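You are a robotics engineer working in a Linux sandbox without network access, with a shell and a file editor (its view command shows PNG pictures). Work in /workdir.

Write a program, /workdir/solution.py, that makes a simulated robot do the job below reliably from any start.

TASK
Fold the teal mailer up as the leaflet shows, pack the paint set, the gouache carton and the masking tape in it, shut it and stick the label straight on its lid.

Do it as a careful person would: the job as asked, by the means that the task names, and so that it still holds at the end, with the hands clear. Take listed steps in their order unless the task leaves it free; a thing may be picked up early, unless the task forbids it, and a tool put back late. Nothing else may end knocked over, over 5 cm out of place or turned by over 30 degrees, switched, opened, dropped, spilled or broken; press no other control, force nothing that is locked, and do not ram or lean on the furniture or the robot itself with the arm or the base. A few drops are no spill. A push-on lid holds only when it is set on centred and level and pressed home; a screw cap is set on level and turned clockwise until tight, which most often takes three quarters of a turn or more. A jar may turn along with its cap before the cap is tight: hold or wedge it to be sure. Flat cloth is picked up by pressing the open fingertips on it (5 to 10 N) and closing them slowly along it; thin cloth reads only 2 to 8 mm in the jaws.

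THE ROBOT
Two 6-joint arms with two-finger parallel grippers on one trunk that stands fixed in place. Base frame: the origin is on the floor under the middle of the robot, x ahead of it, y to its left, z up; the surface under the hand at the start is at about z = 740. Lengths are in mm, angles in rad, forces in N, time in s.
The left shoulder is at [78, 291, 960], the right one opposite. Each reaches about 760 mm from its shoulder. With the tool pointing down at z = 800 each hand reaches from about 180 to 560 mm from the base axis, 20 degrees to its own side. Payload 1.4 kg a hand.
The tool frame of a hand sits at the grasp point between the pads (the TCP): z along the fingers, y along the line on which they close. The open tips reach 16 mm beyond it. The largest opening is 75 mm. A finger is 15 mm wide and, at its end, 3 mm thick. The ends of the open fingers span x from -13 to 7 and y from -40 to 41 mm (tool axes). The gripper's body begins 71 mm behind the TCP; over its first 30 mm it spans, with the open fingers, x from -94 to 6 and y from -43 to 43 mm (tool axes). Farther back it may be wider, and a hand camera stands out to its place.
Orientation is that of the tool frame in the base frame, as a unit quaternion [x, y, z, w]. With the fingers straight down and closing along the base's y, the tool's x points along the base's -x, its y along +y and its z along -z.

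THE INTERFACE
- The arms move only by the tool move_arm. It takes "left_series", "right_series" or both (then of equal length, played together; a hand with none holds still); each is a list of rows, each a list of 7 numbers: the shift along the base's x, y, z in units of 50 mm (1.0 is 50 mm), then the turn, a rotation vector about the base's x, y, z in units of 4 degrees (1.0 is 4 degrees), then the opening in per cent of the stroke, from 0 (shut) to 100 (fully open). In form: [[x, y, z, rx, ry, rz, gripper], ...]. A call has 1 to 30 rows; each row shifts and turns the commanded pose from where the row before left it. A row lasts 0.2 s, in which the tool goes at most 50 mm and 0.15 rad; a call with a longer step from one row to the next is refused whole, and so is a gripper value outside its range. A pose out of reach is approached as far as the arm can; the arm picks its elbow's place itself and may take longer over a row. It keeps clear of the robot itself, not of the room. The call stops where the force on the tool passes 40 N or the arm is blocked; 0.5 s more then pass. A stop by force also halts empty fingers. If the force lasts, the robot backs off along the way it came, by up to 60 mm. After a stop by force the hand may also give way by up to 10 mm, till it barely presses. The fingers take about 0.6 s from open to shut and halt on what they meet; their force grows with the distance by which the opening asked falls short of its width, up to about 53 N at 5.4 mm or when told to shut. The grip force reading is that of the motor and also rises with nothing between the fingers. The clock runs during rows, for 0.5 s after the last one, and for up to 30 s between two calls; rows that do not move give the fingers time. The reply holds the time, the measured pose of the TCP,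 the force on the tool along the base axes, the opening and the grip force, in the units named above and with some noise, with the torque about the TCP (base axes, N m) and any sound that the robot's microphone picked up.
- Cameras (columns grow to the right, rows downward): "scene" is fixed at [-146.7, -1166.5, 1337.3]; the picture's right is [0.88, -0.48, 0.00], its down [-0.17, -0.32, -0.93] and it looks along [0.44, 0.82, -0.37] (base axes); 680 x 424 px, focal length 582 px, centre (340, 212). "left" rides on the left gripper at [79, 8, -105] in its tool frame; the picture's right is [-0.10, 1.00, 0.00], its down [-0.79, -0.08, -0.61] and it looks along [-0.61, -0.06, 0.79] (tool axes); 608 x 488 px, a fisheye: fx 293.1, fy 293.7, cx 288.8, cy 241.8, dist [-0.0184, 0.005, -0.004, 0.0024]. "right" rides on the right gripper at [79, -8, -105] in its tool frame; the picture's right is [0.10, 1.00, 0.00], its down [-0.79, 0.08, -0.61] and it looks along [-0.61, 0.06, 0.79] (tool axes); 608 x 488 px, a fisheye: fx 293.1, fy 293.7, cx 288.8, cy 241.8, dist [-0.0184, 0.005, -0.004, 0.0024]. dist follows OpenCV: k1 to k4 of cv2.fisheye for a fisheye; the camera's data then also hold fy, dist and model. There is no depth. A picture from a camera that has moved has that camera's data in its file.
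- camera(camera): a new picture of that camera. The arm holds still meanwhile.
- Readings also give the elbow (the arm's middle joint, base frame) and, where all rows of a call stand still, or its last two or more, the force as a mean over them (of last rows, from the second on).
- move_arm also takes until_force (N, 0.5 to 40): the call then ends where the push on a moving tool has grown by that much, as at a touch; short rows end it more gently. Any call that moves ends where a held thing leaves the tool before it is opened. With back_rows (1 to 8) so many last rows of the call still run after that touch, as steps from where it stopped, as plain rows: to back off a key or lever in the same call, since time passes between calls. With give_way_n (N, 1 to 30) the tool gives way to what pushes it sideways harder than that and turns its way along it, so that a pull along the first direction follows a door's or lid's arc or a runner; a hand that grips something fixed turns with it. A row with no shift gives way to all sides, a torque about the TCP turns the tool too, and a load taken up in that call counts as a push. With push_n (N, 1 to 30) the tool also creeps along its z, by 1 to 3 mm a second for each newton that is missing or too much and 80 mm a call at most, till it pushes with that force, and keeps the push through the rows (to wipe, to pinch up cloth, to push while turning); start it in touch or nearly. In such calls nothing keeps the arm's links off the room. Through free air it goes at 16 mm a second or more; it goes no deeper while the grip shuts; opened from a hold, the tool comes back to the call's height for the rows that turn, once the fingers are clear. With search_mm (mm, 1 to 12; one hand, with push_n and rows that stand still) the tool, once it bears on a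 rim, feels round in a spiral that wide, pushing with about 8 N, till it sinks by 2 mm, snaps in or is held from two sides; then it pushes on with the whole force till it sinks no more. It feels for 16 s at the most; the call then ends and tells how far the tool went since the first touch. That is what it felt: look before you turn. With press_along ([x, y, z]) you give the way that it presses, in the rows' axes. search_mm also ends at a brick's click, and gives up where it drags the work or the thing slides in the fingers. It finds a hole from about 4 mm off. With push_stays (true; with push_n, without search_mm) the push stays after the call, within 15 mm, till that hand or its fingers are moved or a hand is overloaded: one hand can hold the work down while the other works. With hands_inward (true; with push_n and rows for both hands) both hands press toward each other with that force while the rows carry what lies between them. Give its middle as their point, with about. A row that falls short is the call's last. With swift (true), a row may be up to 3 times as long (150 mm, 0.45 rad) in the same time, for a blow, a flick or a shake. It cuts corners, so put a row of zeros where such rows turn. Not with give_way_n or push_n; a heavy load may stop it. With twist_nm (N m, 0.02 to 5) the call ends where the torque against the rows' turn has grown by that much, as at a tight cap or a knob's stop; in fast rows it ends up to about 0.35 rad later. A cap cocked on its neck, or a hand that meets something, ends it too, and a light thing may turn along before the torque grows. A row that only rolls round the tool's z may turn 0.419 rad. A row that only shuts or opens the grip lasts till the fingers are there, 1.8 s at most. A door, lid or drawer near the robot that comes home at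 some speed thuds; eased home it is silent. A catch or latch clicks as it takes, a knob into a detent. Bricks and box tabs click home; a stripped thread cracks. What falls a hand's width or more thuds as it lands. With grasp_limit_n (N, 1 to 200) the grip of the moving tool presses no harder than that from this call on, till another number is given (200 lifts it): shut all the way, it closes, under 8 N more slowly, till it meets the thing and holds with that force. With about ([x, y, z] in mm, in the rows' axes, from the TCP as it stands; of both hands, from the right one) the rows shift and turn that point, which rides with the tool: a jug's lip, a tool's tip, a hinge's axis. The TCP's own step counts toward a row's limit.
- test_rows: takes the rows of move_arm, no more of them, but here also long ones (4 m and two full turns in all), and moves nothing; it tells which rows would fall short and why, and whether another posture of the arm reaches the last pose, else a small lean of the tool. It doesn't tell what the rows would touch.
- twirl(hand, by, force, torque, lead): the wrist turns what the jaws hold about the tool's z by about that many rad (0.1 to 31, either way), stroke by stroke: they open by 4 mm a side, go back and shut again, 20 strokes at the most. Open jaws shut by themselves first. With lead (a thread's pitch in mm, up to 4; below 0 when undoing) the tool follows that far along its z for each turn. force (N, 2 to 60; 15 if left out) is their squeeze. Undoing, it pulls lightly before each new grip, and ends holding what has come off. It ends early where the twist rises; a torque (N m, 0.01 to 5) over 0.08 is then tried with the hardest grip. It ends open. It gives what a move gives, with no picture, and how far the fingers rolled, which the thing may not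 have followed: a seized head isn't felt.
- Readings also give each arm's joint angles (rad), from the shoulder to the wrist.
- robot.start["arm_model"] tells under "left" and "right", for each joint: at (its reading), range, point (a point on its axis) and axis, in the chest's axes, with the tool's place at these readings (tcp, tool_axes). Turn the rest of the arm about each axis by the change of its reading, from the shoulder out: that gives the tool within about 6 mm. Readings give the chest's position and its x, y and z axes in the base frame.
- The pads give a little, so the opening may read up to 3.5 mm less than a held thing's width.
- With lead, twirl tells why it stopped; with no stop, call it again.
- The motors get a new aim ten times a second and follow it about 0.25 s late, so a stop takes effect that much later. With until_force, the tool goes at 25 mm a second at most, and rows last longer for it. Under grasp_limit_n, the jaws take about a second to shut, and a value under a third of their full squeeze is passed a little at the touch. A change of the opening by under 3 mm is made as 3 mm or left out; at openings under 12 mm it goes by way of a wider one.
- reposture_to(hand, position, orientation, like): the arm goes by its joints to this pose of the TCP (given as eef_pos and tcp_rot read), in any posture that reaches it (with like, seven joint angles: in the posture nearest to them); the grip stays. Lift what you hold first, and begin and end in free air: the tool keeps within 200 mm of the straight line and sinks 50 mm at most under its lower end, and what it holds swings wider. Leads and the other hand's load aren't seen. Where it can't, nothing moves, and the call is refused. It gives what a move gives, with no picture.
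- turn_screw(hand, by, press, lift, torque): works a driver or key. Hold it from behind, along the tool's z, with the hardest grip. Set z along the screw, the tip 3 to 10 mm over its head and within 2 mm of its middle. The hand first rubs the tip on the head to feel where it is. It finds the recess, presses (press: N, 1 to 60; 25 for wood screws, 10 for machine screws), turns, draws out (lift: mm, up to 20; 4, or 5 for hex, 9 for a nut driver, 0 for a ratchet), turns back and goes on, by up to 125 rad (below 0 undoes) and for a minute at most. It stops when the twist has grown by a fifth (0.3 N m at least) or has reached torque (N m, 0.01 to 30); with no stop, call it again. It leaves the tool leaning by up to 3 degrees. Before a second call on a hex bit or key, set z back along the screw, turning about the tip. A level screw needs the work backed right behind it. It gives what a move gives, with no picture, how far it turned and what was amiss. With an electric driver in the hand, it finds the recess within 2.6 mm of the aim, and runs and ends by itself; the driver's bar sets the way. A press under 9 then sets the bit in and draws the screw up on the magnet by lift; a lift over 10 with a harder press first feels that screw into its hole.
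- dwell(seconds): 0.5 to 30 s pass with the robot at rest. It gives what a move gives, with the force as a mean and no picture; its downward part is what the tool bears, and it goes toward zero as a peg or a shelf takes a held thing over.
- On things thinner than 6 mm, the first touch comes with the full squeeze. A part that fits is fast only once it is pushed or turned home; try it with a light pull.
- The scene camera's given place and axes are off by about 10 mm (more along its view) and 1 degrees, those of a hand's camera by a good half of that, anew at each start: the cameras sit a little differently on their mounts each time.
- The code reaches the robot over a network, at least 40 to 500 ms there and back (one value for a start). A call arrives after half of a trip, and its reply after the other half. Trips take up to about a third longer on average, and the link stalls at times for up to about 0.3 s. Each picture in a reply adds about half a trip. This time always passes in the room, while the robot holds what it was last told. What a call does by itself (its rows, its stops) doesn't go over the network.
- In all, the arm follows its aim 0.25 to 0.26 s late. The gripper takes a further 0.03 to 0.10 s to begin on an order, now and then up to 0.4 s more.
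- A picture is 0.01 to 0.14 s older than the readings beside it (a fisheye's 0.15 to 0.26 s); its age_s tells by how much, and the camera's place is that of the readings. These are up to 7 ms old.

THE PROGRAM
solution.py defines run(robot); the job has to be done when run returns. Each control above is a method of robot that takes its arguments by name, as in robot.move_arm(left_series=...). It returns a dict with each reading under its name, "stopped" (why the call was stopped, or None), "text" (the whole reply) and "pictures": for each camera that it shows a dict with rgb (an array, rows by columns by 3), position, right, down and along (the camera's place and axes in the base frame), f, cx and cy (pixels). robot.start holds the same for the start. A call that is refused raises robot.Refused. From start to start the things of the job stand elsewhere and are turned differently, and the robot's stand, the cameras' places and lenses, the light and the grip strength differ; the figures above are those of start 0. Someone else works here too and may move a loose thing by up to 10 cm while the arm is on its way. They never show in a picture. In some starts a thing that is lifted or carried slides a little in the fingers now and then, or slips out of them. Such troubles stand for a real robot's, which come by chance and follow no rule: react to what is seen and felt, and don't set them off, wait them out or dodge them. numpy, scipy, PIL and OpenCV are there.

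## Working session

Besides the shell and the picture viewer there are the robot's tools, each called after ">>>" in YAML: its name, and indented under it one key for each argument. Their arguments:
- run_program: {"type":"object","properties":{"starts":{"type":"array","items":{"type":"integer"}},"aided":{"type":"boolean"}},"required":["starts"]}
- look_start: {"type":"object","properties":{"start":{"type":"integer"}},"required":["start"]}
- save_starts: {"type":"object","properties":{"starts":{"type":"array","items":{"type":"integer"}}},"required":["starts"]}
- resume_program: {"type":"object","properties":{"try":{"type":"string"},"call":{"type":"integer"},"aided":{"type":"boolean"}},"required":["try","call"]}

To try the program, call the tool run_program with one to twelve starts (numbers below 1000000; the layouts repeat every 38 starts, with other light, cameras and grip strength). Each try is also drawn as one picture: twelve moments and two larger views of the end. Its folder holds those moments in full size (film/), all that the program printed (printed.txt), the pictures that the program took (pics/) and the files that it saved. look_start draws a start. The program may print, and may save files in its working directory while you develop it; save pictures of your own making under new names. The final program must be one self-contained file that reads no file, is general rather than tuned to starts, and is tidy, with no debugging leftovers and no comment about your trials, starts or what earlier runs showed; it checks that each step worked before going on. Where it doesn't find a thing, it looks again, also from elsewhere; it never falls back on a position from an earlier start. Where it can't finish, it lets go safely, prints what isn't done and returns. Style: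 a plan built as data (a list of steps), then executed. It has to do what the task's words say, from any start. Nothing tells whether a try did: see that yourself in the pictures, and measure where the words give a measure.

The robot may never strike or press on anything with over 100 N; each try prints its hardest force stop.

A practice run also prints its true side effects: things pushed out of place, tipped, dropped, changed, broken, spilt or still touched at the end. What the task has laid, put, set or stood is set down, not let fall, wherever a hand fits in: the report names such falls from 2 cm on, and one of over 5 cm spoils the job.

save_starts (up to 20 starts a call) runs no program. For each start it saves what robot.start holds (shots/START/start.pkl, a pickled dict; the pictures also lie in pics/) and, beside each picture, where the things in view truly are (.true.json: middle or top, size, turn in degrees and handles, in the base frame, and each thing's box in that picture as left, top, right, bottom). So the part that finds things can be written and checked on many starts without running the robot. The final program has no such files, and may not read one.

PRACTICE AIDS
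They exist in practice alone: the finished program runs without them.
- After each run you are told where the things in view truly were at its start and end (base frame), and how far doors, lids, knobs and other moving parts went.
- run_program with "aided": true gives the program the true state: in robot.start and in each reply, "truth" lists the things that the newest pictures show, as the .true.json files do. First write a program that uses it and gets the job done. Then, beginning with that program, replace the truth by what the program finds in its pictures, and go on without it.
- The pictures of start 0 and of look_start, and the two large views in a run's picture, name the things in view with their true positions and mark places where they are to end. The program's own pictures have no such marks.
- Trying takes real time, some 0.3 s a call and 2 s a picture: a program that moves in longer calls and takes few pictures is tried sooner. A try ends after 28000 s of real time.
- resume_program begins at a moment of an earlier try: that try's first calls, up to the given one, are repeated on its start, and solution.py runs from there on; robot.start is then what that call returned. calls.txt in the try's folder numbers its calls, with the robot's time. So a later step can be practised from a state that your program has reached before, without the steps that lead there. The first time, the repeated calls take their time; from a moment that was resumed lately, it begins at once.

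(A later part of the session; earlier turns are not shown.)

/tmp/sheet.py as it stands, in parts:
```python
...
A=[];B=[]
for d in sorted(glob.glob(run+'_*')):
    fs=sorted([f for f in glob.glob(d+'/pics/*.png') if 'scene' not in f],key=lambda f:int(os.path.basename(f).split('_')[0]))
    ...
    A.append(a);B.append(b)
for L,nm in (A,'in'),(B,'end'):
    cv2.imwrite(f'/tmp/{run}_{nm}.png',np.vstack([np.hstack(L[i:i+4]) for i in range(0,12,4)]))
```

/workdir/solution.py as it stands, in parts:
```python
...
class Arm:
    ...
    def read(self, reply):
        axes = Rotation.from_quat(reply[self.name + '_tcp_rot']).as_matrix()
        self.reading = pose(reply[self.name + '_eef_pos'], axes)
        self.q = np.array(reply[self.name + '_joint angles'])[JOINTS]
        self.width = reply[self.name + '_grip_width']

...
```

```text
truly, at the end (base frame, mm): label middle [390.0, -3.0, 797.0], turned -84.0 degrees; teal mailer left wall top middle [379.0, 85.0, 797.0], turned to 82.0 degrees (shut 90.0, open 0.0); teal mailer right wall top middle [395.0, -95.0, 797.0], turned to 81.9 degrees (shut 90.0, open 0.0); teal mailer left outer wall middle [379.0, 88.0, 769.0], turned to 89.5 degrees (shut 90.0, open 0.0); teal mailer right outer wall middle [395.0, -98.0, 769.0], turned to 89.5 degrees (shut 90.0, open 0.0); teal mailer left inner wall middle [379.0, 81.0, 770.0], turned to 97.2 degrees (shut 90.0, open 0.0); teal mailer left lid wing middle [380.0, 77.0, 774.0], turned to 88.9 degrees (shut 90.0, open 0.0); teal mailer right inner wall middle [394.0, -91.0, 770.0], turned to 97.3 degrees (shut 90.0, open 0.0); teal mailer right lid wing middle [394.0, -87.0, 774.0], turned to 88.9 degrees (shut 90.0, open 0.0); label feeder middle [531.0, -418.0, 777.0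], turned -95.0 degrees; teal mailer front wall middle [330.0, -10.0, 769.0], turned to 89.3 degrees (shut 90.0, open 0.0); teal mailer tuck flap middle [333.0, -10.0, 768.0], turned to 88.5 degrees (shut 90.0, open 0.0); teal mailer lid middle [387.0, -5.0, 794.0], turned to 91.2 degrees (shut 90.0, open 0.0); sienna watercolour pan middle [343.0, -658.0, 752.0], turned -91.0 degrees; lime watercolour pan middle [407.0, -657.0, 752.0], turned -84.0 degrees; teal mailer back wall middle [443.0, 0.0, 769.0], turned to 91.1 degrees (shut 90.0, open 0.0)
truly, parts that move: teal mailer tuck flap turns from 90 (shut) to 0 (open) degrees: -0 at the start, -1.4 to 148.5 on the way, 88.5 at the end; teal mailer right inner wall turns from 90 (shut) to 0 (open) degrees: 0 at the start, -0.1 to 104.3 on the way, 97.3 at the end; teal mailer right wall top turns from 90 (shut) to 0 (open) degrees: 0 at the start, 0 to 99 on the way, 81.9 at the end; teal mailer right outer wall turns from 90 (shut) to 0 (open) degrees: -0 at the start, -0.7 to 90.5 on the way, 89.5 at the end; teal mailer right back ear turns from 90 (shut) to 0 (open) degrees: 0 at the start, -4.1 to 163.2 on the way, 89.5 at the end; teal mailer lid turns from 90 (shut) to 0 (open) degrees: -0 at the start, -63.4 to 91.3 on the way, 91.2 at the end; teal mailer right lid wing turns from 90 (shut) to 0 (open) degrees: 0 at the start, 0 to 159.4 on the way, 88.9 at the end; teal mailer left lid wing turns from 90 (shut) to 0 (open) degrees: 0 at the start, 0 to 159.6 on the way, 88.9 at the end

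start 1930: the program ran to its end; ended at 1193 s after 576 calls; force stops 0; side effects: none; picture: runs/168_start1930/film.png
truly, at the start (base frame, mm): teal mailer middle [421.0, -30.0, 741.0], turned 161.0 degrees; paint set middle [545.0, 284.0, 750.0], turned 29.0 degrees; teal mailer inside top [420.0, -33.0, 743.0], turned 161.0 degrees; gouache carton middle [443.0, 318.0, 751.0], turned 78.0 degrees; masking tape middle [315.0, 158.0, 749.0], turned 28.0 degrees; label middle [515.0, -353.0, 815.0], turned -97.0 degrees; teal mailer right back ear middle [286.0, -71.0, 741.0], turned to 0.0 degrees (shut 90.0, open 0.0); teal mailer back wall middle [394.0, -109.0, 741.0], turned to -0.0 degrees (shut 90.0, open 0.0); teal mailer right outer wall middle [306.0, 9.0, 741.0], turned to -0.0 degrees (shut 90.0, open 0.0); teal mailer right lid wing middle [271.0, -156.0, 741.0], turned to 0.0 degrees (shut 90.0, open 0.0); teal mailer right wall top middle [277.0, 19.0, 741.0], turned to 0.0 degrees (shut 90.0, open 0.0); teal mailer lid middle [368.0, -187.0, 741.0], turned to -0.0 degrees (shut 90.0, open 0.0); teal mailer right inner wall middle [248.0, 29.0, 741.0], turned to 0.0 degrees (shut 90.0, open 0.0); teal mailer right front ear middle [339.0, 85.0, 741.0], turned to -0.0 degrees (shut 90.0, open 0.0); teal mailer front wall middle [448.0, 50.0, 741.0], turned to 0.0 degrees (shut 90.0, open 0.0); teal mailer tuck flap middle [343.0, -262.0, 741.0], turned to -0.0 degrees (shut 90.0, open 0.0)
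truly, at the end (base frame, mm): label middle [398.0, 4.0, 796.0], turned -83.0 degrees; teal mailer left wall top middle [384.0, 92.0, 797.0], turned to 82.6 degrees (shut 90.0, open 0.0); teal mailer right wall top middle [404.0, -88.0, 797.0], turned to 83.0 degrees (shut 90.0, open 0.0); teal mailer left outer wall middle [384.0, 95.0, 769.0], turned to 89.5 degrees (shut 90.0, open 0.0); teal mailer left inner wall middle [385.0, 88.0, 770.0], turned to 96.6 degrees (shut 90.0, open 0.0); teal mailer left lid wing middle [385.0, 84.0, 774.0], turned to 88.9 degrees (shut 90.0, open 0.0); teal mailer right outer wall middle [404.0, -91.0, 769.0], turned to 89.5 degrees (shut 90.0, open 0.0); teal mailer right inner wall middle [403.0, -84.0, 770.0], turned to 96.2 degrees (shut 90.0, open 0.0); teal mailer right lid wing middle [403.0, -80.0, 774.0], turned to 88.9 degrees (shut 90.0, open 0.0); label feeder middle [564.0, -359.0, 777.0], turned -97.0 degrees; teal mailer front wall middle [338.0, -4.0, 769.0], turned to 89.3 degrees (shut 90.0, open 0.0); teal mailer tuck flap middle [341.0, -4.0, 768.0], turned to 88.4 degrees (shut 90.0, open 0.0); teal mailer lid middle [394.0, 2.0, 794.0], turned to 91.2 degrees (shut 90.0, open 0.0); sienna watercolour pan middle [343.0, -658.0, 752.0], turned -91.0 degrees; lime watercolour pan middle [407.0, -657.0, 752.0], turned -84.0 degrees; rose watercolour pan middle [343.0, -703.0, 752.0], turned -90.0 degrees
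truly, parts that move: teal mailer right back ear turns from 90 (shut) to 0 (open) degrees: 0 at the start, -7.1 to 159.6 on the way, 89.5 at the end; teal mailer back wall turns from 90 (shut) to 0 (open) degrees: -0 at the start, -0.3 to 138.1 on the way, 91.2 at the end; teal mailer right outer wall turns from 90 (shut) to 0 (open) degrees: -0 at the start, -0.5 to 90.5 on the way, 89.5 at the end; teal mailer right lid wing turns from 90 (shut) to 0 (open) degrees: 0 at the start, 0 to 155.1 on the way, 88.9 at the end; teal mailer right wall top turns from 90 (shut) to 0 (open) degrees: 0 at the start, 0 to 99 on the way, 83 at the end; teal mailer lid turns from 90 (shut) to 0 (open) degrees: -0 at the start, -62.6 to 91.3 on the way, 91.2 at the end; teal mailer right inner wall turns from 90 (shut) to 0 (open) degrees: 0 at the start, 0 to 100.3 on the way, 96.2 at the end; teal mailer right front ear turns from 90 (shut) to 0 (open) degrees: -0 at the start, -78.8 to 172 on the way, 89.5 at the end
raise the front wall: the pad slid off the edge
pack the paint set: stopped in row 1 (left hand): the held thing left the tool; the commanded pose is now the measured one

start 1931: the program ran to its end; ended at 1130 s after 553 calls; force stops 0; side effects: none; picture: runs/168_start1931/film.png
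truly, at the start (base frame, mm): teal mailer middle [410.0, -162.0, 741.0], turned -2.0 degrees; paint set middle [390.0, 217.0, 750.0], turned 180.0 degrees; teal mailer inside top [410.0, -158.0, 743.0], turned -2.0 degrees; gouache carton middle [433.0, 384.0, 751.0], turned 168.0 degrees; masking tape middle [296.0, 330.0, 749.0], turned 63.0 degrees; label middle [473.0, -345.0, 815.0], turned -82.0 degrees; teal mailer tuck flap middle [417.0, 83.0, 741.0], turned to -0.0 degrees (shut 90.0, open 0.0); teal mailer left lid wing middle [313.0, 8.0, 741.0], turned to 0.0 degrees (shut 90.0, open 0.0); teal mailer lid middle [415.0, 4.0, 741.0], turned to -0.0 degrees (shut 90.0, open 0.0); teal mailer left back ear middle [298.0, -76.0, 741.0], turned to 0.0 degrees (shut 90.0, open 0.0); sienna watercolour pan middle [343.0, -608.0, 752.0], turned -91.0 degrees; teal mailer back wall middle [413.0, -78.0, 741.0], turned to -0.0 degrees (shut 90.0, open 0.0); lime watercolour pan middle [407.0, -607.0, 752.0], turned -84.0 degrees; rose watercolour pan middle [343.0, -654.0, 752.0], turned -90.0 degrees; teal mailer right lid wing middle [517.0, 3.0, 741.0], turned to 0.0 degrees (shut 90.0, open 0.0); teal mailer left front ear middle [293.0, -242.0, 741.0], turned to -0.0 degrees (shut 90.0, open 0.0)
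truly, at the end (base frame, mm): label middle [377.0, -11.0, 796.0], turned -89.0 degrees; teal mailer right wall top middle [383.0, -100.0, 797.0], turned to 81.6 degrees (shut 90.0, open 0.0); label feeder middle [522.0, -339.0, 777.0], turned -82.0 degrees; teal mailer left wall top middle [376.0, 80.0, 797.0], turned to 81.8 degrees (shut 90.0, open 0.0); teal mailer right outer wall middle [383.0, -103.0, 769.0], turned to 89.6 degrees (shut 90.0, open 0.0); teal mailer right inner wall middle [383.0, -96.0, 770.0], turned to 97.6 degrees (shut 90.0, open 0.0); teal mailer right lid wing middle [383.0, -92.0, 774.0], turned to 88.9 degrees (shut 90.0, open 0.0); teal mailer left outer wall middle [376.0, 84.0, 769.0], turned to 89.5 degrees (shut 90.0, open 0.0); teal mailer left inner wall middle [376.0, 76.0, 770.0], turned to 97.3 degrees (shut 90.0, open 0.0); teal mailer left lid wing middle [377.0, 72.0, 774.0], turned to 88.9 degrees (shut 90.0, open 0.0); sienna watercolour pan middle [343.0, -608.0, 752.0], turned -91.0 degrees; lime watercolour pan middle [407.0, -607.0, 752.0], turned -84.0 degrees; teal mailer front wall middle [323.0, -12.0, 769.0], turned to 89.3 degrees (shut 90.0, open 0.0); teal mailer tuck flap middle [326.0, -12.0, 768.0], turned to 88.3 degrees (shut 90.0, open 0.0); teal mailer lid middle [380.0, -10.0, 794.0], turned to 91.2 degrees (shut 90.0, open 0.0); rose watercolour pan middle [343.0, -654.0, 752.0], turned -90.0 degrees
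truly, parts that move: teal mailer tuck flap turns from 90 (shut) to 0 (open) degrees: -0 at the start, -1.5 to 147.7 on the way, 88.3 at the end; teal mailer left lid wing turns from 90 (shut) to 0 (open) degrees: 0 at the start, -0.4 to 159.8 on the way, 88.9 at the end; teal mailer lid turns from 90 (shut) to 0 (open) degrees: -0 at the start, -62.2 to 91.3 on the way, 91.2 at the end; teal mailer left back ear turns from 90 (shut) to 0 (open) degrees: 0 at the start, -5.8 to 165.8 on the way, 89.5 at the end; teal mailer back wall turns from 90 (shut) to 0 (open) degrees: -0 at the start, -0 to 137.5 on the way, 91.1 at the end; teal mailer right lid wing turns from 90 (shut) to 0 (open) degrees: 0 at the start, 0 to 156.1 on the way, 88.9 at the end; teal mailer left front ear turns from 90 (shut) to 0 (open) degrees: -0 at the start, -77.9 to 172 on the way, 89.5 at the end; teal mailer front wall turns from 90 (shut) to 0 (open) degrees: 0 at the start, 0 to 161 on the way, 89.3 at the end
set the goods out of the way: the jaws shut to 0 mm on the paint set
pack the gouache carton: stopped in row 1 (left hand): the held thing left the tool; the commanded pose is now the measured one

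start 1932: the program ran to its end; ended at 1366 s after 622 calls; force stops 0; side effects: none; picture: runs/168_start1932/film.png
truly, at the start (base frame, mm): teal mailer middle [377.0, -89.0, 741.0], turned -112.0 degrees; paint set middle [379.0, 249.0, 750.0], turned -13.0 degrees; teal mailer inside top [381.0, -90.0, 743.0], turned -112.0 degrees; gouache carton middle [502.0, 168.0, 751.0], turned 146.0 degrees; masking tape middle [318.0, 139.0, 749.0], turned -136.0 degrees; label middle [451.0, -386.0, 815.0], turned -73.0 degrees; teal mailer right outer wall middle [332.0, -201.0, 741.0], turned to -0.0 degrees (shut 90.0, open 0.0); teal mailer right wall top middle [320.0, -229.0, 741.0], turned to 0.0 degrees (shut 90.0, open 0.0); teal mailer right back ear middle [410.0, -226.0, 741.0], turned to 0.0 degrees (shut 90.0, open 0.0); teal mailer left front ear middle [344.0, 49.0, 741.0], turned to -0.0 degrees (shut 90.0, open 0.0); teal mailer right inner wall middle [308.0, -258.0, 741.0], turned to 0.0 degrees (shut 90.0, open 0.0); teal mailer right front ear middle [257.0, -164.0, 741.0], turned to -0.0 degrees (shut 90.0, open 0.0); teal mailer back wall middle [455.0, -121.0, 741.0], turned to -0.0 degrees (shut 90.0, open 0.0); teal mailer front wall middle [300.0, -57.0, 741.0], turned to 0.0 degrees (shut 90.0, open 0.0); teal mailer left inner wall middle [446.0, 80.0, 741.0], turned to 0.0 degrees (shut 90.0, open 0.0); teal mailer left wall top middle [435.0, 52.0, 741.0], turned to 0.0 degrees (shut 90.0, open 0.0)
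truly, at the end (base frame, mm): label middle [377.0, -4.0, 796.0], turned -90.0 degrees; label feeder middle [499.0, -372.0, 777.0], turned -73.0 degrees; teal mailer right wall top middle [378.0, -97.0, 797.0], turned to 82.2 degrees (shut 90.0, open 0.0); teal mailer left wall top middle [377.0, 84.0, 797.0], turned to 82.9 degrees (shut 90.0, open 0.0); teal mailer right outer wall middle [378.0, -100.0, 769.0], turned to 89.5 degrees (shut 90.0, open 0.0); teal mailer right inner wall middle [378.0, -93.0, 770.0], turned to 97.0 degrees (shut 90.0, open 0.0); teal mailer right lid wing middle [378.0, -89.0, 774.0], turned to 88.9 degrees (shut 90.0, open 0.0); teal mailer left outer wall middle [377.0, 87.0, 769.0], turned to 89.5 degrees (shut 90.0, open 0.0); teal mailer left inner wall middle [377.0, 80.0, 770.0], turned to 96.3 degrees (shut 90.0, open 0.0); teal mailer left lid wing middle [377.0, 76.0, 774.0], turned to 88.9 degrees (shut 90.0, open 0.0); teal mailer lid middle [378.0, -7.0, 794.0], turned to 91.1 degrees (shut 90.0, open 0.0); teal mailer front wall middle [321.0, -7.0, 769.0], turned to 89.3 degrees (shut 90.0, open 0.0); teal mailer tuck flap middle [324.0, -7.0, 768.0], turned to 88.4 degrees (shut 90.0, open 0.0); sienna watercolour pan middle [293.0, -658.0, 752.0], turned -91.0 degrees; lime watercolour pan middle [357.0, -657.0, 752.0], turned -84.0 degrees; teal mailer back wall middle [434.0, -6.0, 769.0], turned to 91.2 degrees (shut 90.0, open 0.0)
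truly, parts that move: teal mailer right outer wall turns from 90 (shut) to 0 (open) degrees: -0 at the start, -0.5 to 90.6 on the way, 89.5 at the end; teal mailer right wall top turns from 90 (shut) to 0 (open) degrees: 0 at the start, 0 to 98.7 on the way, 82.2 at the end; teal mailer right back ear turns from 90 (shut) to 0 (open) degrees: 0 at the start, -1.4 to 165 on the way, 89.5 at the end; teal mailer left front ear turns from 90 (shut) to 0 (open) degrees: -0 at the start, -77.5 to 172 on the way, 89.5 at the end; teal mailer right inner wall turns from 90 (shut) to 0 (open) degrees: 0 at the start, 0 to 101.4 on the way, 97 at the end; teal mailer right front ear turns from 90 (shut) to 0 (open) degrees: -0 at the start, -77.5 to 172 on the way, 89.5 at the end; teal mailer back wall turns from 90 (shut) to 0 (open) degrees: -0 at the start, -0.2 to 135 on the way, 91.2 at the end; teal mailer front wall turns from 90 (shut) to 0 (open) degrees: 0 at the start, 0 to 160.8 on the way, 89.3 at the end
raise the front wall: the pad slid off the edge
shut the lid: the flap is caught

start 1933: the program ran to its end; ended at 1320 s after 572 calls; force stops 0; side effects: none; picture: runs/168_start1933/film.png
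truly, at the start (base frame, mm): teal mailer middle [394.0, -16.0, 741.0], turned 136.0 degrees; paint set middle [321.0, 427.0, 750.0], turned -54.0 degrees; teal mailer inside top [391.0, -19.0, 743.0], turned 136.0 degrees; gouache carton middle [379.0, 329.0, 751.0], turned -147.0 degrees; masking tape middle [209.0, 277.0, 749.0], turned 74.0 degrees; label middle [456.0, -259.0, 815.0], turned -112.0 degrees; sienna watercolour pan middle [293.0, -558.0, 752.0], turned -91.0 degrees; lime watercolour pan middle [357.0, -557.0, 752.0], turned -84.0 degrees; teal mailer right front ear middle [369.0, 123.0, 741.0], turned to -0.0 degrees (shut 90.0, open 0.0); rose watercolour pan middle [293.0, -603.0, 752.0], turned -90.0 degrees; teal mailer right inner wall middle [263.0, 111.0, 741.0], turned to 0.0 degrees (shut 90.0, open 0.0); grey watercolour pan middle [357.0, -605.0, 752.0], turned -93.0 degrees; teal mailer left lid wing middle [350.0, -207.0, 741.0], turned to 0.0 degrees (shut 90.0, open 0.0); teal mailer right wall top middle [285.0, 90.0, 741.0], turned to 0.0 degrees (shut 90.0, open 0.0); label feeder middle [503.0, -277.0, 777.0], turned -112.0 degrees; small pan tray middle [325.0, -627.0, 745.0], turned -90.0 degrees
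truly, at the end (base frame, mm): label middle [371.0, -8.0, 797.0], turned -86.0 degrees; teal mailer right wall top middle [373.0, -100.0, 797.0], turned to 81.3 degrees (shut 90.0, open 0.0); label feeder middle [503.0, -277.0, 777.0], turned -112.0 degrees; sienna watercolour pan middle [293.0, -558.0, 752.0], turned -91.0 degrees; teal mailer right outer wall middle [374.0, -103.0, 769.0], turned to 89.6 degrees (shut 90.0, open 0.0); teal mailer left wall top middle [365.0, 80.0, 797.0], turned to 81.8 degrees (shut 90.0, open 0.0); teal mailer right inner wall middle [373.0, -96.0, 771.0], turned to 97.8 degrees (shut 90.0, open 0.0); teal mailer right lid wing middle [373.0, -92.0, 774.0], turned to 88.9 degrees (shut 90.0, open 0.0); lime watercolour pan middle [357.0, -557.0, 752.0], turned -84.0 degrees; teal mailer left outer wall middle [365.0, 84.0, 769.0], turned to 89.5 degrees (shut 90.0, open 0.0); teal mailer left inner wall middle [365.0, 76.0, 770.0], turned to 97.4 degrees (shut 90.0, open 0.0); teal mailer left lid wing middle [365.0, 72.0, 774.0], turned to 88.9 degrees (shut 90.0, open 0.0); rose watercolour pan middle [293.0, -603.0, 752.0], turned -90.0 degrees; grey watercolour pan middle [357.0, -605.0, 752.0], turned -93.0 degrees; teal mailer front wall middle [312.0, -13.0, 769.0], turned to 89.2 degrees (shut 90.0, open 0.0); small pan tray middle [325.0, -627.0, 745.0], turned -90.0 degrees
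truly, parts that move: teal mailer right front ear turns from 90 (shut) to 0 (open) degrees: -0 at the start, -78 to 172 on the way, 89.5 at the end; teal mailer right inner wall turns from 90 (shut) to 0 (open) degrees: 0 at the start, 0 to 104.9 on the way, 97.8 at the end; teal mailer left lid wing turns from 90 (shut) to 0 (open) degrees: 0 at the start, 0 to 159.7 on the way, 88.9 at the end; teal mailer right wall top turns from 90 (shut) to 0 (open) degrees: 0 at the start, 0 to 99.2 on the way, 81.3 at the end; teal mailer tuck flap turns from 90 (shut) to 0 (open) degrees: -0 at the start, -1.5 to 147.7 on the way, 88.4 at the end; teal mailer lid turns from 90 (shut) to 0 (open) degrees: -0 at the start, -63.1 to 91.2 on the way, 91.2 at the end; teal mailer right outer wall turns from 90 (shut) to 0 (open) degrees: -0 at the start, -0.8 to 90.5 on the way, 89.6 at the end; teal mailer left back ear turns from 90 (shut) to 0 (open) degrees: 0 at the start, -2.7 to 168 on the way, 89.5 at the end
pack the paint set: stopped in row 5 (left hand): the held thing left the tool; the commanded pose is now the measured one

start 1934: the program ran to its end; ended at 1208 s after 550 calls; force stops 0; side effects: none; picture: runs/168_start1934/film.png
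truly, at the start (base frame, mm): teal mailer middle [480.0, -43.0, 741.0], turned -129.0 degrees; paint set middle [406.0, 257.0, 750.0], turned 125.0 degrees; teal mailer inside top [483.0, -46.0, 743.0], turned -129.0 degrees; gouache carton middle [531.0, 382.0, 751.0], turned 42.0 degrees; masking tape middle [556.0, 259.0, 749.0], turned 98.0 degrees; label middle [534.0, -320.0, 815.0], turned -115.0 degrees; teal mailer left front ear middle [488.0, 98.0, 742.0], turned to -0.0 degrees (shut 90.0, open 0.0); teal mailer front wall middle [415.0, 9.0, 742.0], turned to 0.0 degrees (shut 90.0, open 0.0); sienna watercolour pan middle [393.0, -658.0, 752.0], turned -91.0 degrees; teal mailer left outer wall middle [556.0, 51.0, 742.0], turned to -0.0 degrees (shut 90.0, open 0.0); teal mailer left wall top middle [576.0, 75.0, 741.0], turned to 0.0 degrees (shut 90.0, open 0.0); teal mailer left inner wall middle [595.0, 99.0, 741.0], turned to 0.0 degrees (shut 90.0, open 0.0); lime watercolour pan middle [457.0, -657.0, 752.0], turned -84.0 degrees; teal mailer right inner wall middle [366.0, -185.0, 741.0], turned to 0.0 degrees (shut 90.0, open 0.0); teal mailer right front ear middle [344.0, -80.0, 742.0], turned to 0.0 degrees (shut 90.0, open 0.0); rose watercolour pan middle [393.0, -703.0, 752.0], turned -90.0 degrees
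truly, at the end (base frame, mm): label middle [392.0, -11.0, 796.0], turned -88.0 degrees; teal mailer right wall top middle [394.0, -103.0, 797.0], turned to 83.0 degrees (shut 90.0, open 0.0); teal mailer left wall top middle [386.0, 78.0, 797.0], turned to 82.8 degrees (shut 90.0, open 0.0); teal mailer right outer wall middle [394.0, -106.0, 769.0], turned to 89.5 degrees (shut 90.0, open 0.0); teal mailer right inner wall middle [394.0, -99.0, 770.0], turned to 96.2 degrees (shut 90.0, open 0.0); teal mailer right lid wing middle [394.0, -95.0, 774.0], turned to 88.9 degrees (shut 90.0, open 0.0); teal mailer left outer wall middle [386.0, 81.0, 769.0], turned to 89.5 degrees (shut 90.0, open 0.0); teal mailer left inner wall middle [386.0, 74.0, 770.0], turned to 96.3 degrees (shut 90.0, open 0.0); teal mailer left lid wing middle [387.0, 70.0, 774.0], turned to 88.9 degrees (shut 90.0, open 0.0); label feeder middle [579.0, -341.0, 777.0], turned -115.0 degrees; teal mailer front wall middle [333.0, -15.0, 769.0], turned to 89.3 degrees (shut 90.0, open 0.0); teal mailer tuck flap middle [336.0, -15.0, 768.0], turned to 88.6 degrees (shut 90.0, open 0.0); teal mailer lid middle [390.0, -12.0, 794.0], turned to 91.1 degrees (shut 90.0, open 0.0); sienna watercolour pan middle [393.0, -658.0, 752.0], turned -91.0 degrees; teal mailer back wall middle [446.0, -10.0, 769.0], turned to 91.2 degrees (shut 90.0, open 0.0); lime watercolour pan middle [457.0, -657.0, 752.0], turned -84.0 degrees
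truly, parts that move: teal mailer left front ear turns from 90 (shut) to 0 (open) degrees: -0 at the start, -78.3 to 172 on the way, 89.5 at the end; teal mailer front wall turns from 90 (shut) to 0 (open) degrees: 0 at the start, 0 to 161 on the way, 89.3 at the end; teal mailer left outer wall turns from 90 (shut) to 0 (open) degrees: -0 at the start, -1 to 90.5 on the way, 89.5 at the end; teal mailer left wall top turns from 90 (shut) to 0 (open) degrees: 0 at the start, 0 to 99.3 on the way, 82.8 at the end; teal mailer left inner wall turns from 90 (shut) to 0 (open) degrees: 0 at the start, 0 to 104.8 on the way, 96.3 at the end; teal mailer right inner wall turns from 90 (shut) to 0 (open) degrees: 0 at the start, -0.1 to 108 on the way, 96.2 at the end; teal mailer right front ear turns from 90 (shut) to 0 (open) degrees: 0 at the start, -78.3 to 172 on the way, 89.5 at the end; teal mailer right wall top turns from 90 (shut) to 0 (open) degrees: 0 at the start, -0.2 to 99 on the way, 83 at the end

start 1935: the program ran to its end; ended at 1258 s after 562 calls; force stops 0; side effects: none; picture: runs/168_start1935/film.png
truly, at the start (base frame, mm): teal mailer middle [506.0, -158.0, 741.0], turned 86.0 degrees; paint set middle [475.0, 160.0, 750.0], turned -113.0 degrees; teal mailer inside top [502.0, -158.0, 743.0], turned 86.0 degrees; gouache carton middle [582.0, 224.0, 751.0], turned 133.0 degrees; masking tape middle [443.0, 63.0, 749.0], turned -132.0 degrees; label middle [551.0, -470.0, 815.0], turned -56.0 degrees; teal mailer left lid wing middle [332.0, -250.0, 741.0], turned to 0.0 degrees (shut 90.0, open 0.0); teal mailer lid middle [339.0, -148.0, 741.0], turned to -0.0 degrees (shut 90.0, open 0.0); teal mailer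 left back ear middle [416.0, -268.0, 741.0], turned to 0.0 degrees (shut 90.0, open 0.0); teal mailer tuck flap middle [261.0, -143.0, 741.0], turned to -0.0 degrees (shut 90.0, open 0.0); teal mailer back wall middle [422.0, -153.0, 741.0], turned to -0.0 degrees (shut 90.0, open 0.0); teal mailer right lid wing middle [345.0, -46.0, 741.0], turned to 0.0 degrees (shut 90.0, open 0.0); teal mailer left outer wall middle [498.0, -279.0, 741.0], turned to -0.0 degrees (shut 90.0, open 0.0); teal mailer left wall top middle [496.0, -310.0, 741.0], turned to 0.0 degrees (shut 90.0, open 0.0); teal mailer left inner wall middle [494.0, -340.0, 741.0], turned to 0.0 degrees (shut 90.0, open 0.0); teal mailer right back ear middle [430.0, -39.0, 741.0], turned to 0.0 degrees (shut 90.0, open 0.0)
truly, at the end (base frame, mm): label middle [392.0, -12.0, 797.0], turned -83.0 degrees; teal mailer right wall top middle [400.0, -99.0, 797.0], turned to 81.8 degrees (shut 90.0, open 0.0); teal mailer left wall top middle [379.0, 80.0, 797.0], turned to 81.8 degrees (shut 90.0, open 0.0); teal mailer right outer wall middle [401.0, -103.0, 769.0], turned to 89.5 degrees (shut 90.0, open 0.0); teal mailer right inner wall middle [400.0, -96.0, 770.0], turned to 97.4 degrees (shut 90.0, open 0.0); teal mailer right lid wing middle [400.0, -92.0, 774.0], turned to 88.9 degrees (shut 90.0, open 0.0); teal mailer left outer wall middle [379.0, 83.0, 769.0], turned to 89.5 degrees (shut 90.0, open 0.0); teal mailer left inner wall middle [380.0, 76.0, 770.0], turned to 97.4 degrees (shut 90.0, open 0.0); teal mailer left lid wing middle [381.0, 72.0, 774.0], turned to 88.9 degrees (shut 90.0, open 0.0); teal mailer front wall middle [334.0, -16.0, 769.0], turned to 89.4 degrees (shut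 90.0, open 0.0); teal mailer tuck flap middle [337.0, -16.0, 768.0], turned to 88.5 degrees (shut 90.0, open 0.0); teal mailer lid middle [390.0, -10.0, 794.0], turned to 91.2 degrees (shut 90.0, open 0.0); label feeder middle [592.0, -442.0, 777.0], turned -56.0 degrees
truly, parts that move: teal mailer left lid wing turns from 90 (shut) to 0 (open) degrees: 0 at the start, -0.9 to 162.3 on the way, 88.9 at the end; teal mailer lid turns from 90 (shut) to 0 (open) degrees: -0 at the start, -62.7 to 91.3 on the way, 91.2 at the end; teal mailer left back ear turns from 90 (shut) to 0 (open) degrees: 0 at the start, -10.9 to 169.5 on the way, 89.5 at the end; teal mailer tuck flap turns from 90 (shut) to 0 (open) degrees: -0 at the start, -1.4 to 148.5 on the way, 88.5 at the end; teal mailer back wall turns from 90 (shut) to 0 (open) degrees: -0 at the start, -0.1 to 139.9 on the way, 91.1 at the end; teal mailer right lid wing turns from 90 (shut) to 0 (open) degrees: 0 at the start, 0 to 158.2 on the way, 88.9 at the end; teal mailer left outer wall turns from 90 (shut) to 0 (open) degrees: -0 at the start, -1.1 to 90.5 on the way, 89.5 at the end; teal mailer left wall top turns from 90 (shut) to 0 (open) degrees: 0 at the start, -1.1 to 99.3 on the way, 81.8 at the end
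```

>>> run_program:
  starts: [1936,1937]

```text
start 1936: the program ran to its end; ended at 1281 s after 627 calls; force stops 0; side effects: none; picture: runs/169_start1936/film.png
truly, at the start (base frame, mm): teal mailer middle [398.0, -36.0, 741.0], turned 155.0 degrees; paint set middle [272.0, 299.0, 750.0], turned 71.0 degrees; teal mailer inside top [396.0, -40.0, 743.0], turned 155.0 degrees; gouache carton middle [399.0, 291.0, 751.0], turned 80.0 degrees; masking tape middle [438.0, 143.0, 749.0], turned 4.0 degrees; label middle [498.0, -370.0, 815.0], turned -68.0 degrees; teal mailer back wall middle [363.0, -113.0, 741.0], turned to -0.0 degrees (shut 90.0, open 0.0); teal mailer right back ear middle [259.0, -64.0, 741.0], turned to 0.0 degrees (shut 90.0, open 0.0); teal mailer lid middle [329.0, -187.0, 741.0], turned to -0.0 degrees (shut 90.0, open 0.0); teal mailer right outer wall middle [288.0, 14.0, 741.0], turned to -0.0 degrees (shut 90.0, open 0.0); teal mailer right lid wing middle [235.0, -146.0, 741.0], turned to 0.0 degrees (shut 90.0, open 0.0); teal mailer right front ear middle [328.0, 87.0, 741.0], turned to -0.0 degrees (shut 90.0, open 0.0); teal mailer right wall top middle [260.0, 27.0, 741.0], turned to 0.0 degrees (shut 90.0, open 0.0); teal mailer right inner wall middle [232.0, 40.0, 741.0], turned to 0.0 degrees (shut 90.0, open 0.0); teal mailer left back ear middle [468.0, -159.0, 741.0], turned to 0.0 degrees (shut 90.0, open 0.0); teal mailer front wall middle [433.0, 40.0, 741.0], turned to 0.0 degrees (shut 90.0, open 0.0)
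truly, at the end (base frame, mm): label middle [371.0, -9.0, 796.0], turned -90.0 degrees; teal mailer right wall top middle [368.0, -104.0, 797.0], turned to 81.5 degrees (shut 90.0, open 0.0); teal mailer right outer wall middle [368.0, -107.0, 769.0], turned to 89.6 degrees (shut 90.0, open 0.0); teal mailer left wall top middle [373.0, 77.0, 797.0], turned to 83.2 degrees (shut 90.0, open 0.0); teal mailer right inner wall middle [368.0, -100.0, 770.0], turned to 97.6 degrees (shut 90.0, open 0.0); teal mailer right lid wing middle [368.0, -96.0, 774.0], turned to 88.9 degrees (shut 90.0, open 0.0); teal mailer left outer wall middle [373.0, 80.0, 769.0], turned to 89.5 degrees (shut 90.0, open 0.0); label feeder middle [544.0, -351.0, 777.0], turned -68.0 degrees; teal mailer left inner wall middle [373.0, 73.0, 770.0], turned to 96.0 degrees (shut 90.0, open 0.0); teal mailer left lid wing middle [373.0, 69.0, 774.0], turned to 88.9 degrees (shut 90.0, open 0.0); teal mailer lid middle [371.0, -13.0, 794.0], turned to 91.1 degrees (shut 90.0, open 0.0); teal mailer front wall middle [314.0, -12.0, 769.0], turned to 89.3 degrees (shut 90.0, open 0.0); teal mailer tuck flap middle [317.0, -12.0, 768.0], turned to 88.9 degrees (shut 90.0, open 0.0); teal mailer back wall middle [427.0, -15.0, 769.0], turned to 91.2 degrees (shut 90.0, open 0.0); sienna watercolour pan middle [343.0, -708.0, 752.0], turned -91.0 degrees; lime watercolour pan middle [407.0, -707.0, 752.0], turned -84.0 degrees
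truly, parts that move: teal mailer back wall turns from 90 (shut) to 0 (open) degrees: -0 at the start, -0 to 135.7 on the way, 91.2 at the end; teal mailer right back ear turns from 90 (shut) to 0 (open) degrees: 0 at the start, -2.5 to 161 on the way, 89.5 at the end; teal mailer lid turns from 90 (shut) to 0 (open) degrees: -0 at the start, -63.9 to 91.2 on the way, 91.1 at the end; teal mailer right outer wall turns from 90 (shut) to 0 (open) degrees: -0 at the start, -1 to 90.5 on the way, 89.6 at the end; teal mailer right lid wing turns from 90 (shut) to 0 (open) degrees: 0 at the start, 0 to 157.5 on the way, 88.9 at the end; teal mailer right front ear turns from 90 (shut) to 0 (open) degrees: -0 at the start, -78.6 to 172 on the way, 89.5 at the end; teal mailer right wall top turns from 90 (shut) to 0 (open) degrees: 0 at the start, -0.4 to 98.8 on the way, 81.5 at the end; teal mailer right inner wall turns from 90 (shut) to 0 (open) degrees: 0 at the start, -0.4 to 109.6 on the way, 97.6 at the end
shut the lid: the flap is caught

start 1937: the program ran to its end; ended at 1180 s after 568 calls; force stops 0; side effects: none; picture: runs/169_start1937/film.png
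truly, at the start (base frame, mm): teal mailer middle [513.0, -138.0, 741.0], turned 114.0 degrees; paint set middle [394.0, 246.0, 750.0], turned 128.0 degrees; teal mailer inside top [509.0, -140.0, 743.0], turned 114.0 degrees; gouache carton middle [563.0, 85.0, 751.0], turned -14.0 degrees; masking tape middle [295.0, 207.0, 749.0], turned 86.0 degrees; label middle [345.0, -411.0, 815.0], turned -123.0 degrees; teal mailer tuck flap middle [289.0, -239.0, 741.0], turned to -0.0 degrees (shut 90.0, open 0.0); teal mailer right lid wing middle [318.0, -114.0, 741.0], turned to 0.0 degrees (shut 90.0, open 0.0); teal mailer lid middle [361.0, -207.0, 741.0], turned to -0.0 degrees (shut 90.0, open 0.0); teal mailer right inner wall middle [439.0, 28.0, 741.0], turned to 0.0 degrees (shut 90.0, open 0.0); teal mailer right wall top middle [451.0, 0.0, 741.0], turned to 0.0 degrees (shut 90.0, open 0.0); teal mailer back wall middle [436.0, -173.0, 741.0], turned to -0.0 degrees (shut 90.0, open 0.0); teal mailer right back ear middle [391.0, -68.0, 741.0], turned to 0.0 degrees (shut 90.0, open 0.0); teal mailer left lid wing middle [402.0, -300.0, 741.0], turned to 0.0 degrees (shut 90.0, open 0.0); teal mailer right outer wall middle [464.0, -28.0, 741.0], turned to -0.0 degrees (shut 90.0, open 0.0); teal mailer left back ear middle [485.0, -277.0, 741.0], turned to 0.0 degrees (shut 90.0, open 0.0)
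truly, at the end (base frame, mm): label middle [396.0, -4.0, 796.0], turned -88.0 degrees; label feeder middle [387.0, -438.0, 777.0], turned -123.0 degrees; teal mailer right wall top middle [403.0, -94.0, 797.0], turned to 80.7 degrees (shut 90.0, open 0.0); teal mailer left wall top middle [393.0, 86.0, 797.0], turned to 82.7 degrees (shut 90.0, open 0.0); teal mailer right outer wall middle [404.0, -98.0, 769.0], turned to 89.6 degrees (shut 90.0, open 0.0); teal mailer right inner wall middle [403.0, -91.0, 771.0], turned to 98.4 degrees (shut 90.0, open 0.0); teal mailer left outer wall middle [393.0, 89.0, 769.0], turned to 89.5 degrees (shut 90.0, open 0.0); teal mailer left inner wall middle [394.0, 82.0, 770.0], turned to 96.5 degrees (shut 90.0, open 0.0); teal mailer left lid wing middle [394.0, 78.0, 774.0], turned to 88.9 degrees (shut 90.0, open 0.0); teal mailer front wall middle [342.0, -8.0, 769.0], turned to 89.3 degrees (shut 90.0, open 0.0); teal mailer tuck flap middle [345.0, -7.0, 768.0], turned to 89.4 degrees (shut 90.0, open 0.0); teal mailer lid middle [399.0, -4.0, 794.0], turned to 91.1 degrees (shut 90.0, open 0.0); teal mailer back wall middle [454.0, -1.0, 769.0], turned to 91.1 degrees (shut 90.0, open 0.0); sienna watercolour pan middle [343.0, -708.0, 752.0], turned -91.0 degrees
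truly, parts that move: teal mailer tuck flap turns from 90 (shut) to 0 (open) degrees: -0 at the start, -1.4 to 150 on the way, 89.4 at the end; teal mailer right lid wing turns from 90 (shut) to 0 (open) degrees: 0 at the start, 0 to 158.4 on the way, 88.9 at the end; teal mailer lid turns from 90 (shut) to 0 (open) degrees: -0 at the start, -65.5 to 91.3 on the way, 91.1 at the end; teal mailer right inner wall turns from 90 (shut) to 0 (open) degrees: 0 at the start, -0.2 to 109.7 on the way, 98.4 at the end; teal mailer right wall top turns from 90 (shut) to 0 (open) degrees: 0 at the start, -0.3 to 98.1 on the way, 80.7 at the end; teal mailer back wall turns from 90 (shut) to 0 (open) degrees: -0 at the start, -0 to 138.5 on the way, 91.1 at the end; teal mailer right back ear turns from 90 (shut) to 0 (open) degrees: 0 at the start, -7.8 to 159.1 on the way, 89.5 at the end; teal mailer left lid wing turns from 90 (shut) to 0 (open) degrees: 0 at the start, 0 to 158.8 on the way, 88.9 at the end
```

```bash
cd /workdir/runs; sed -e "s/glob.glob(run+'_\*')/glob.glob('16[789]_*')/" -e "s/S=300/S=200/" -e "s/^for L,nm in (A,'in'),(B,'end'):/for L,nm in (A,'in'),(B,'end'):\n    L+=[L[0]*0]*2/" -e "s/L\[i:i+4\]) for i in range(0,12,4)/L[i:i+7]) for i in range(0,28,7)/" /tmp/sheet.py > /tmp/sheet2.py; python /tmp/sheet2.py rest
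for p in "pad slid" "left the tool" "jaws shut to 0" "flap is caught" "passed its limit" "Not done"; do echo "$p: $(cat 16[6-9]_*/printed.txt | grep -c "$p") events in $(grep -l "$p" 16[6-9]_*/printed.txt | wc -l) tries"; done; ls -d 16[6-9]_* | wc -l; cat 16[6-9]_*/printed.txt | grep -c .; cmp 169_start1937/solution.py ../solution.py && echo same; grep -n "^import\|^from\|print(" ../solution.py; python -m pyflakes ../solution.py 2>&1 | head
```

```text
pad slid: 12 events in 11 tries
left the tool: 8 events in 7 tries
jaws shut to 0: 4 events in 4 tries
flap is caught: 3 events in 3 tries
passed its limit: 1 events in 1 tries
Not done: 0 events in 0 tries
38
28
same
6:import math
7:import re
8:from collections import namedtuple
9:from contextlib import suppress
11:import cv2
12:import numpy as np
13:from numpy.linalg import inv, norm
14:from scipy import ndimage
15:from scipy.optimize import least_squares
16:from scipy.spatial.transform import Rotation
2031:            print(f'{step.words}: {trouble}')
2040:            print('Not done:', '; '.join(step.words for step in PLAN[k:]))
python3.13: No module named pyflakes
```

View /tmp/rest_in.png

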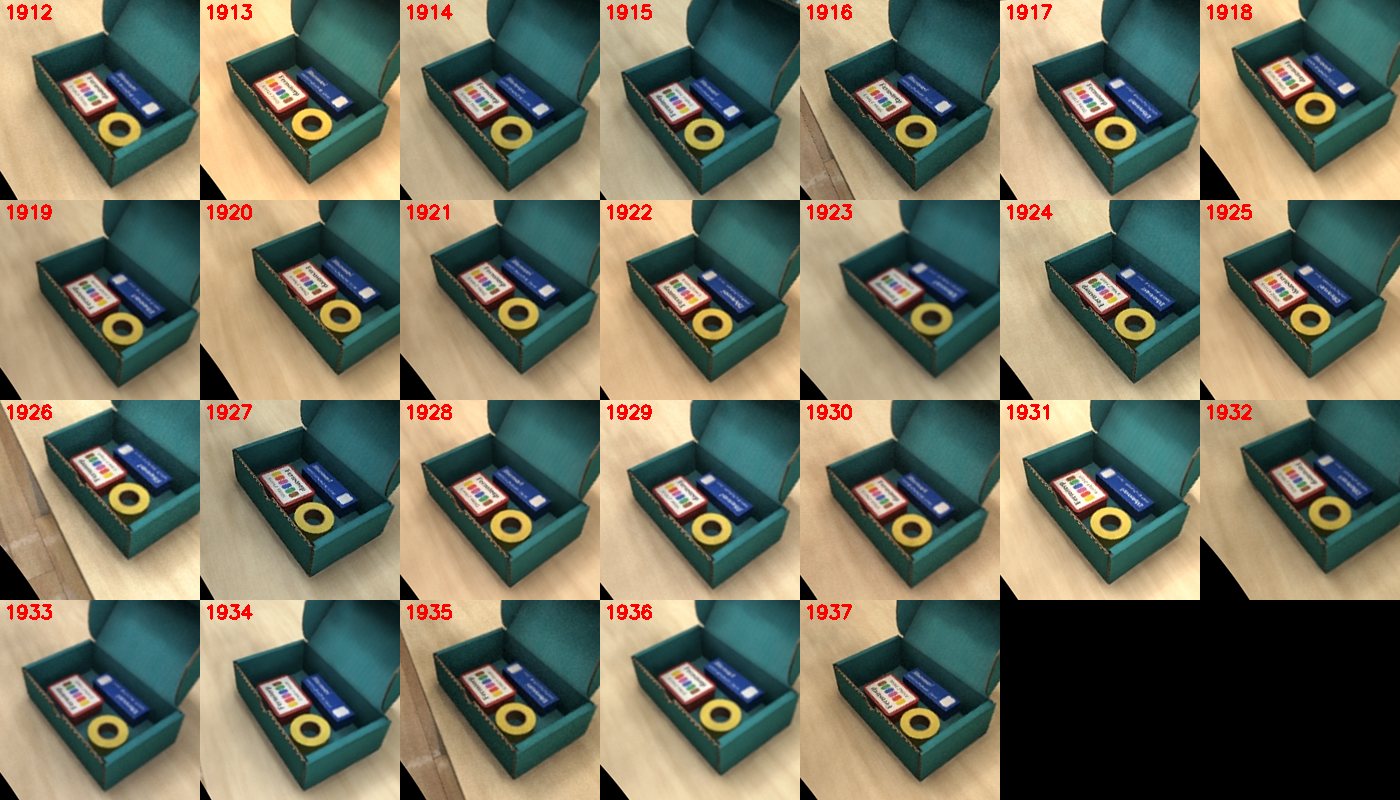

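View /tmp/rest_end.png

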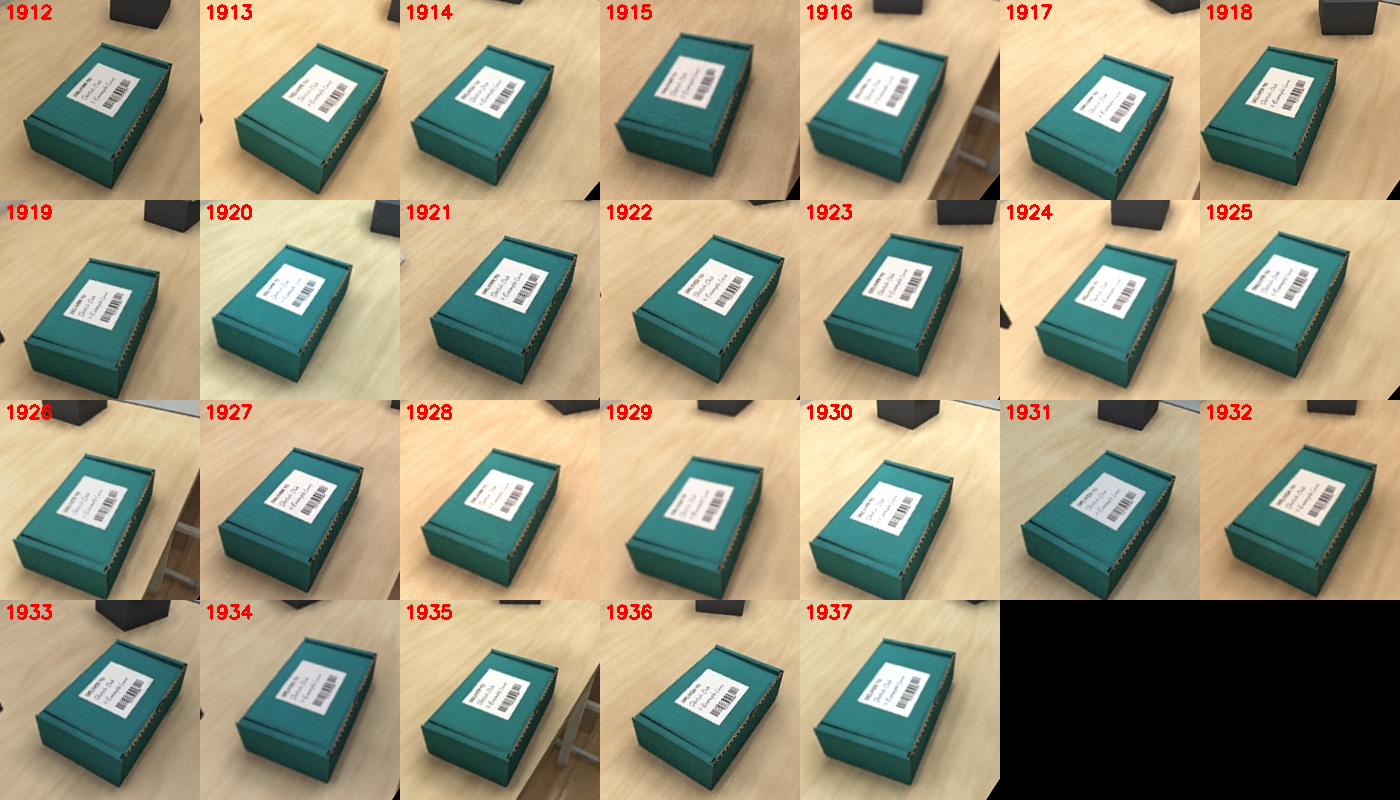

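```bash
cd /workdir; head -5 solution.py; grep -n "#" solution.py | grep -v "# ------" | cut -c1-170 | head -50; python - <<'E'
import ast,re
s=open('/workdir/solution.py').read(); t=ast.parse(s)
names=[n.name for n in ast.walk(t) if isinstance(n,(ast.FunctionDef,ast.ClassDef))]
names+=[x.id for n in t.body if isinstance(n,ast.Assign) for tg in n.targets for x in ast.walk(tg) if isinstance(x,ast.Name)]
print('unused:',[n for n in set(names) if len(re.findall(r'\b'+n+r'\b',s))<2])
E
```

```text
"""Folds a roll-end mailer, packs it, shuts it and labels it.

Lengths are in mm, forces in N, joint angles in rad and all other angles in degrees.
The mailer's frame has its origin under the middle of the base, x to the right and y to the back wall.
"""
168:JOINTS = [0, 1, 3, 4, 5, 6]                                     # the readings that belong to real joints
169:STIFFNESS = np.array([80, 80, 80, 10, 10, 10]) * 1000.0         # of the motors, N mm a radian
170:FLEX = np.array([0.14, 0.14, 0.14, 0.07, 0.07, 0.02])           # unread give, as a share of the motors' give
171:STICTION = np.radians([0.14, 0.33, 0.27, 0.25, 0.24, 0.16])     # how far a moving joint trails its command
172:TIP = np.array([-2.0, 0.0, 15.0])                               # the middle of the shut fingertips, tool axes
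210:        self.least_elbow = 0.24 + math.sqrt(abs(fit[6]) + 2) / 8       # the fit does not hold for a straighter arm
605:NEAR, FAR = (6, 3, 2), (16, 10, 6, 3, 2)        # how far off an edge is sought in each round of a fit, in pixels
768:# Views of the blank: the hand's aim, then its place outward, inward and up from the blank's middle.
910:FEEDER = block(120, 142, 0) + [0, 38, 0]        # with the label that stands out from it, in the label's frame
970:# The mailer's stations: its yaw, the wished place, the reach of the arms in x and y, and the room it and the hands need.
975:# Points on a hand, in its tool frame: the camera, the open fingers, the body and the wrist.
979:# Nooks in the blank's outline in which a fingertip can stand: the place, and the way out.
1874:LABEL_DROOP = np.array([-3.5, -1, 0])       # how far the held label seems to be displaced, because it bends
unused: ['run', 'BACK_EARS', '__call__']
```

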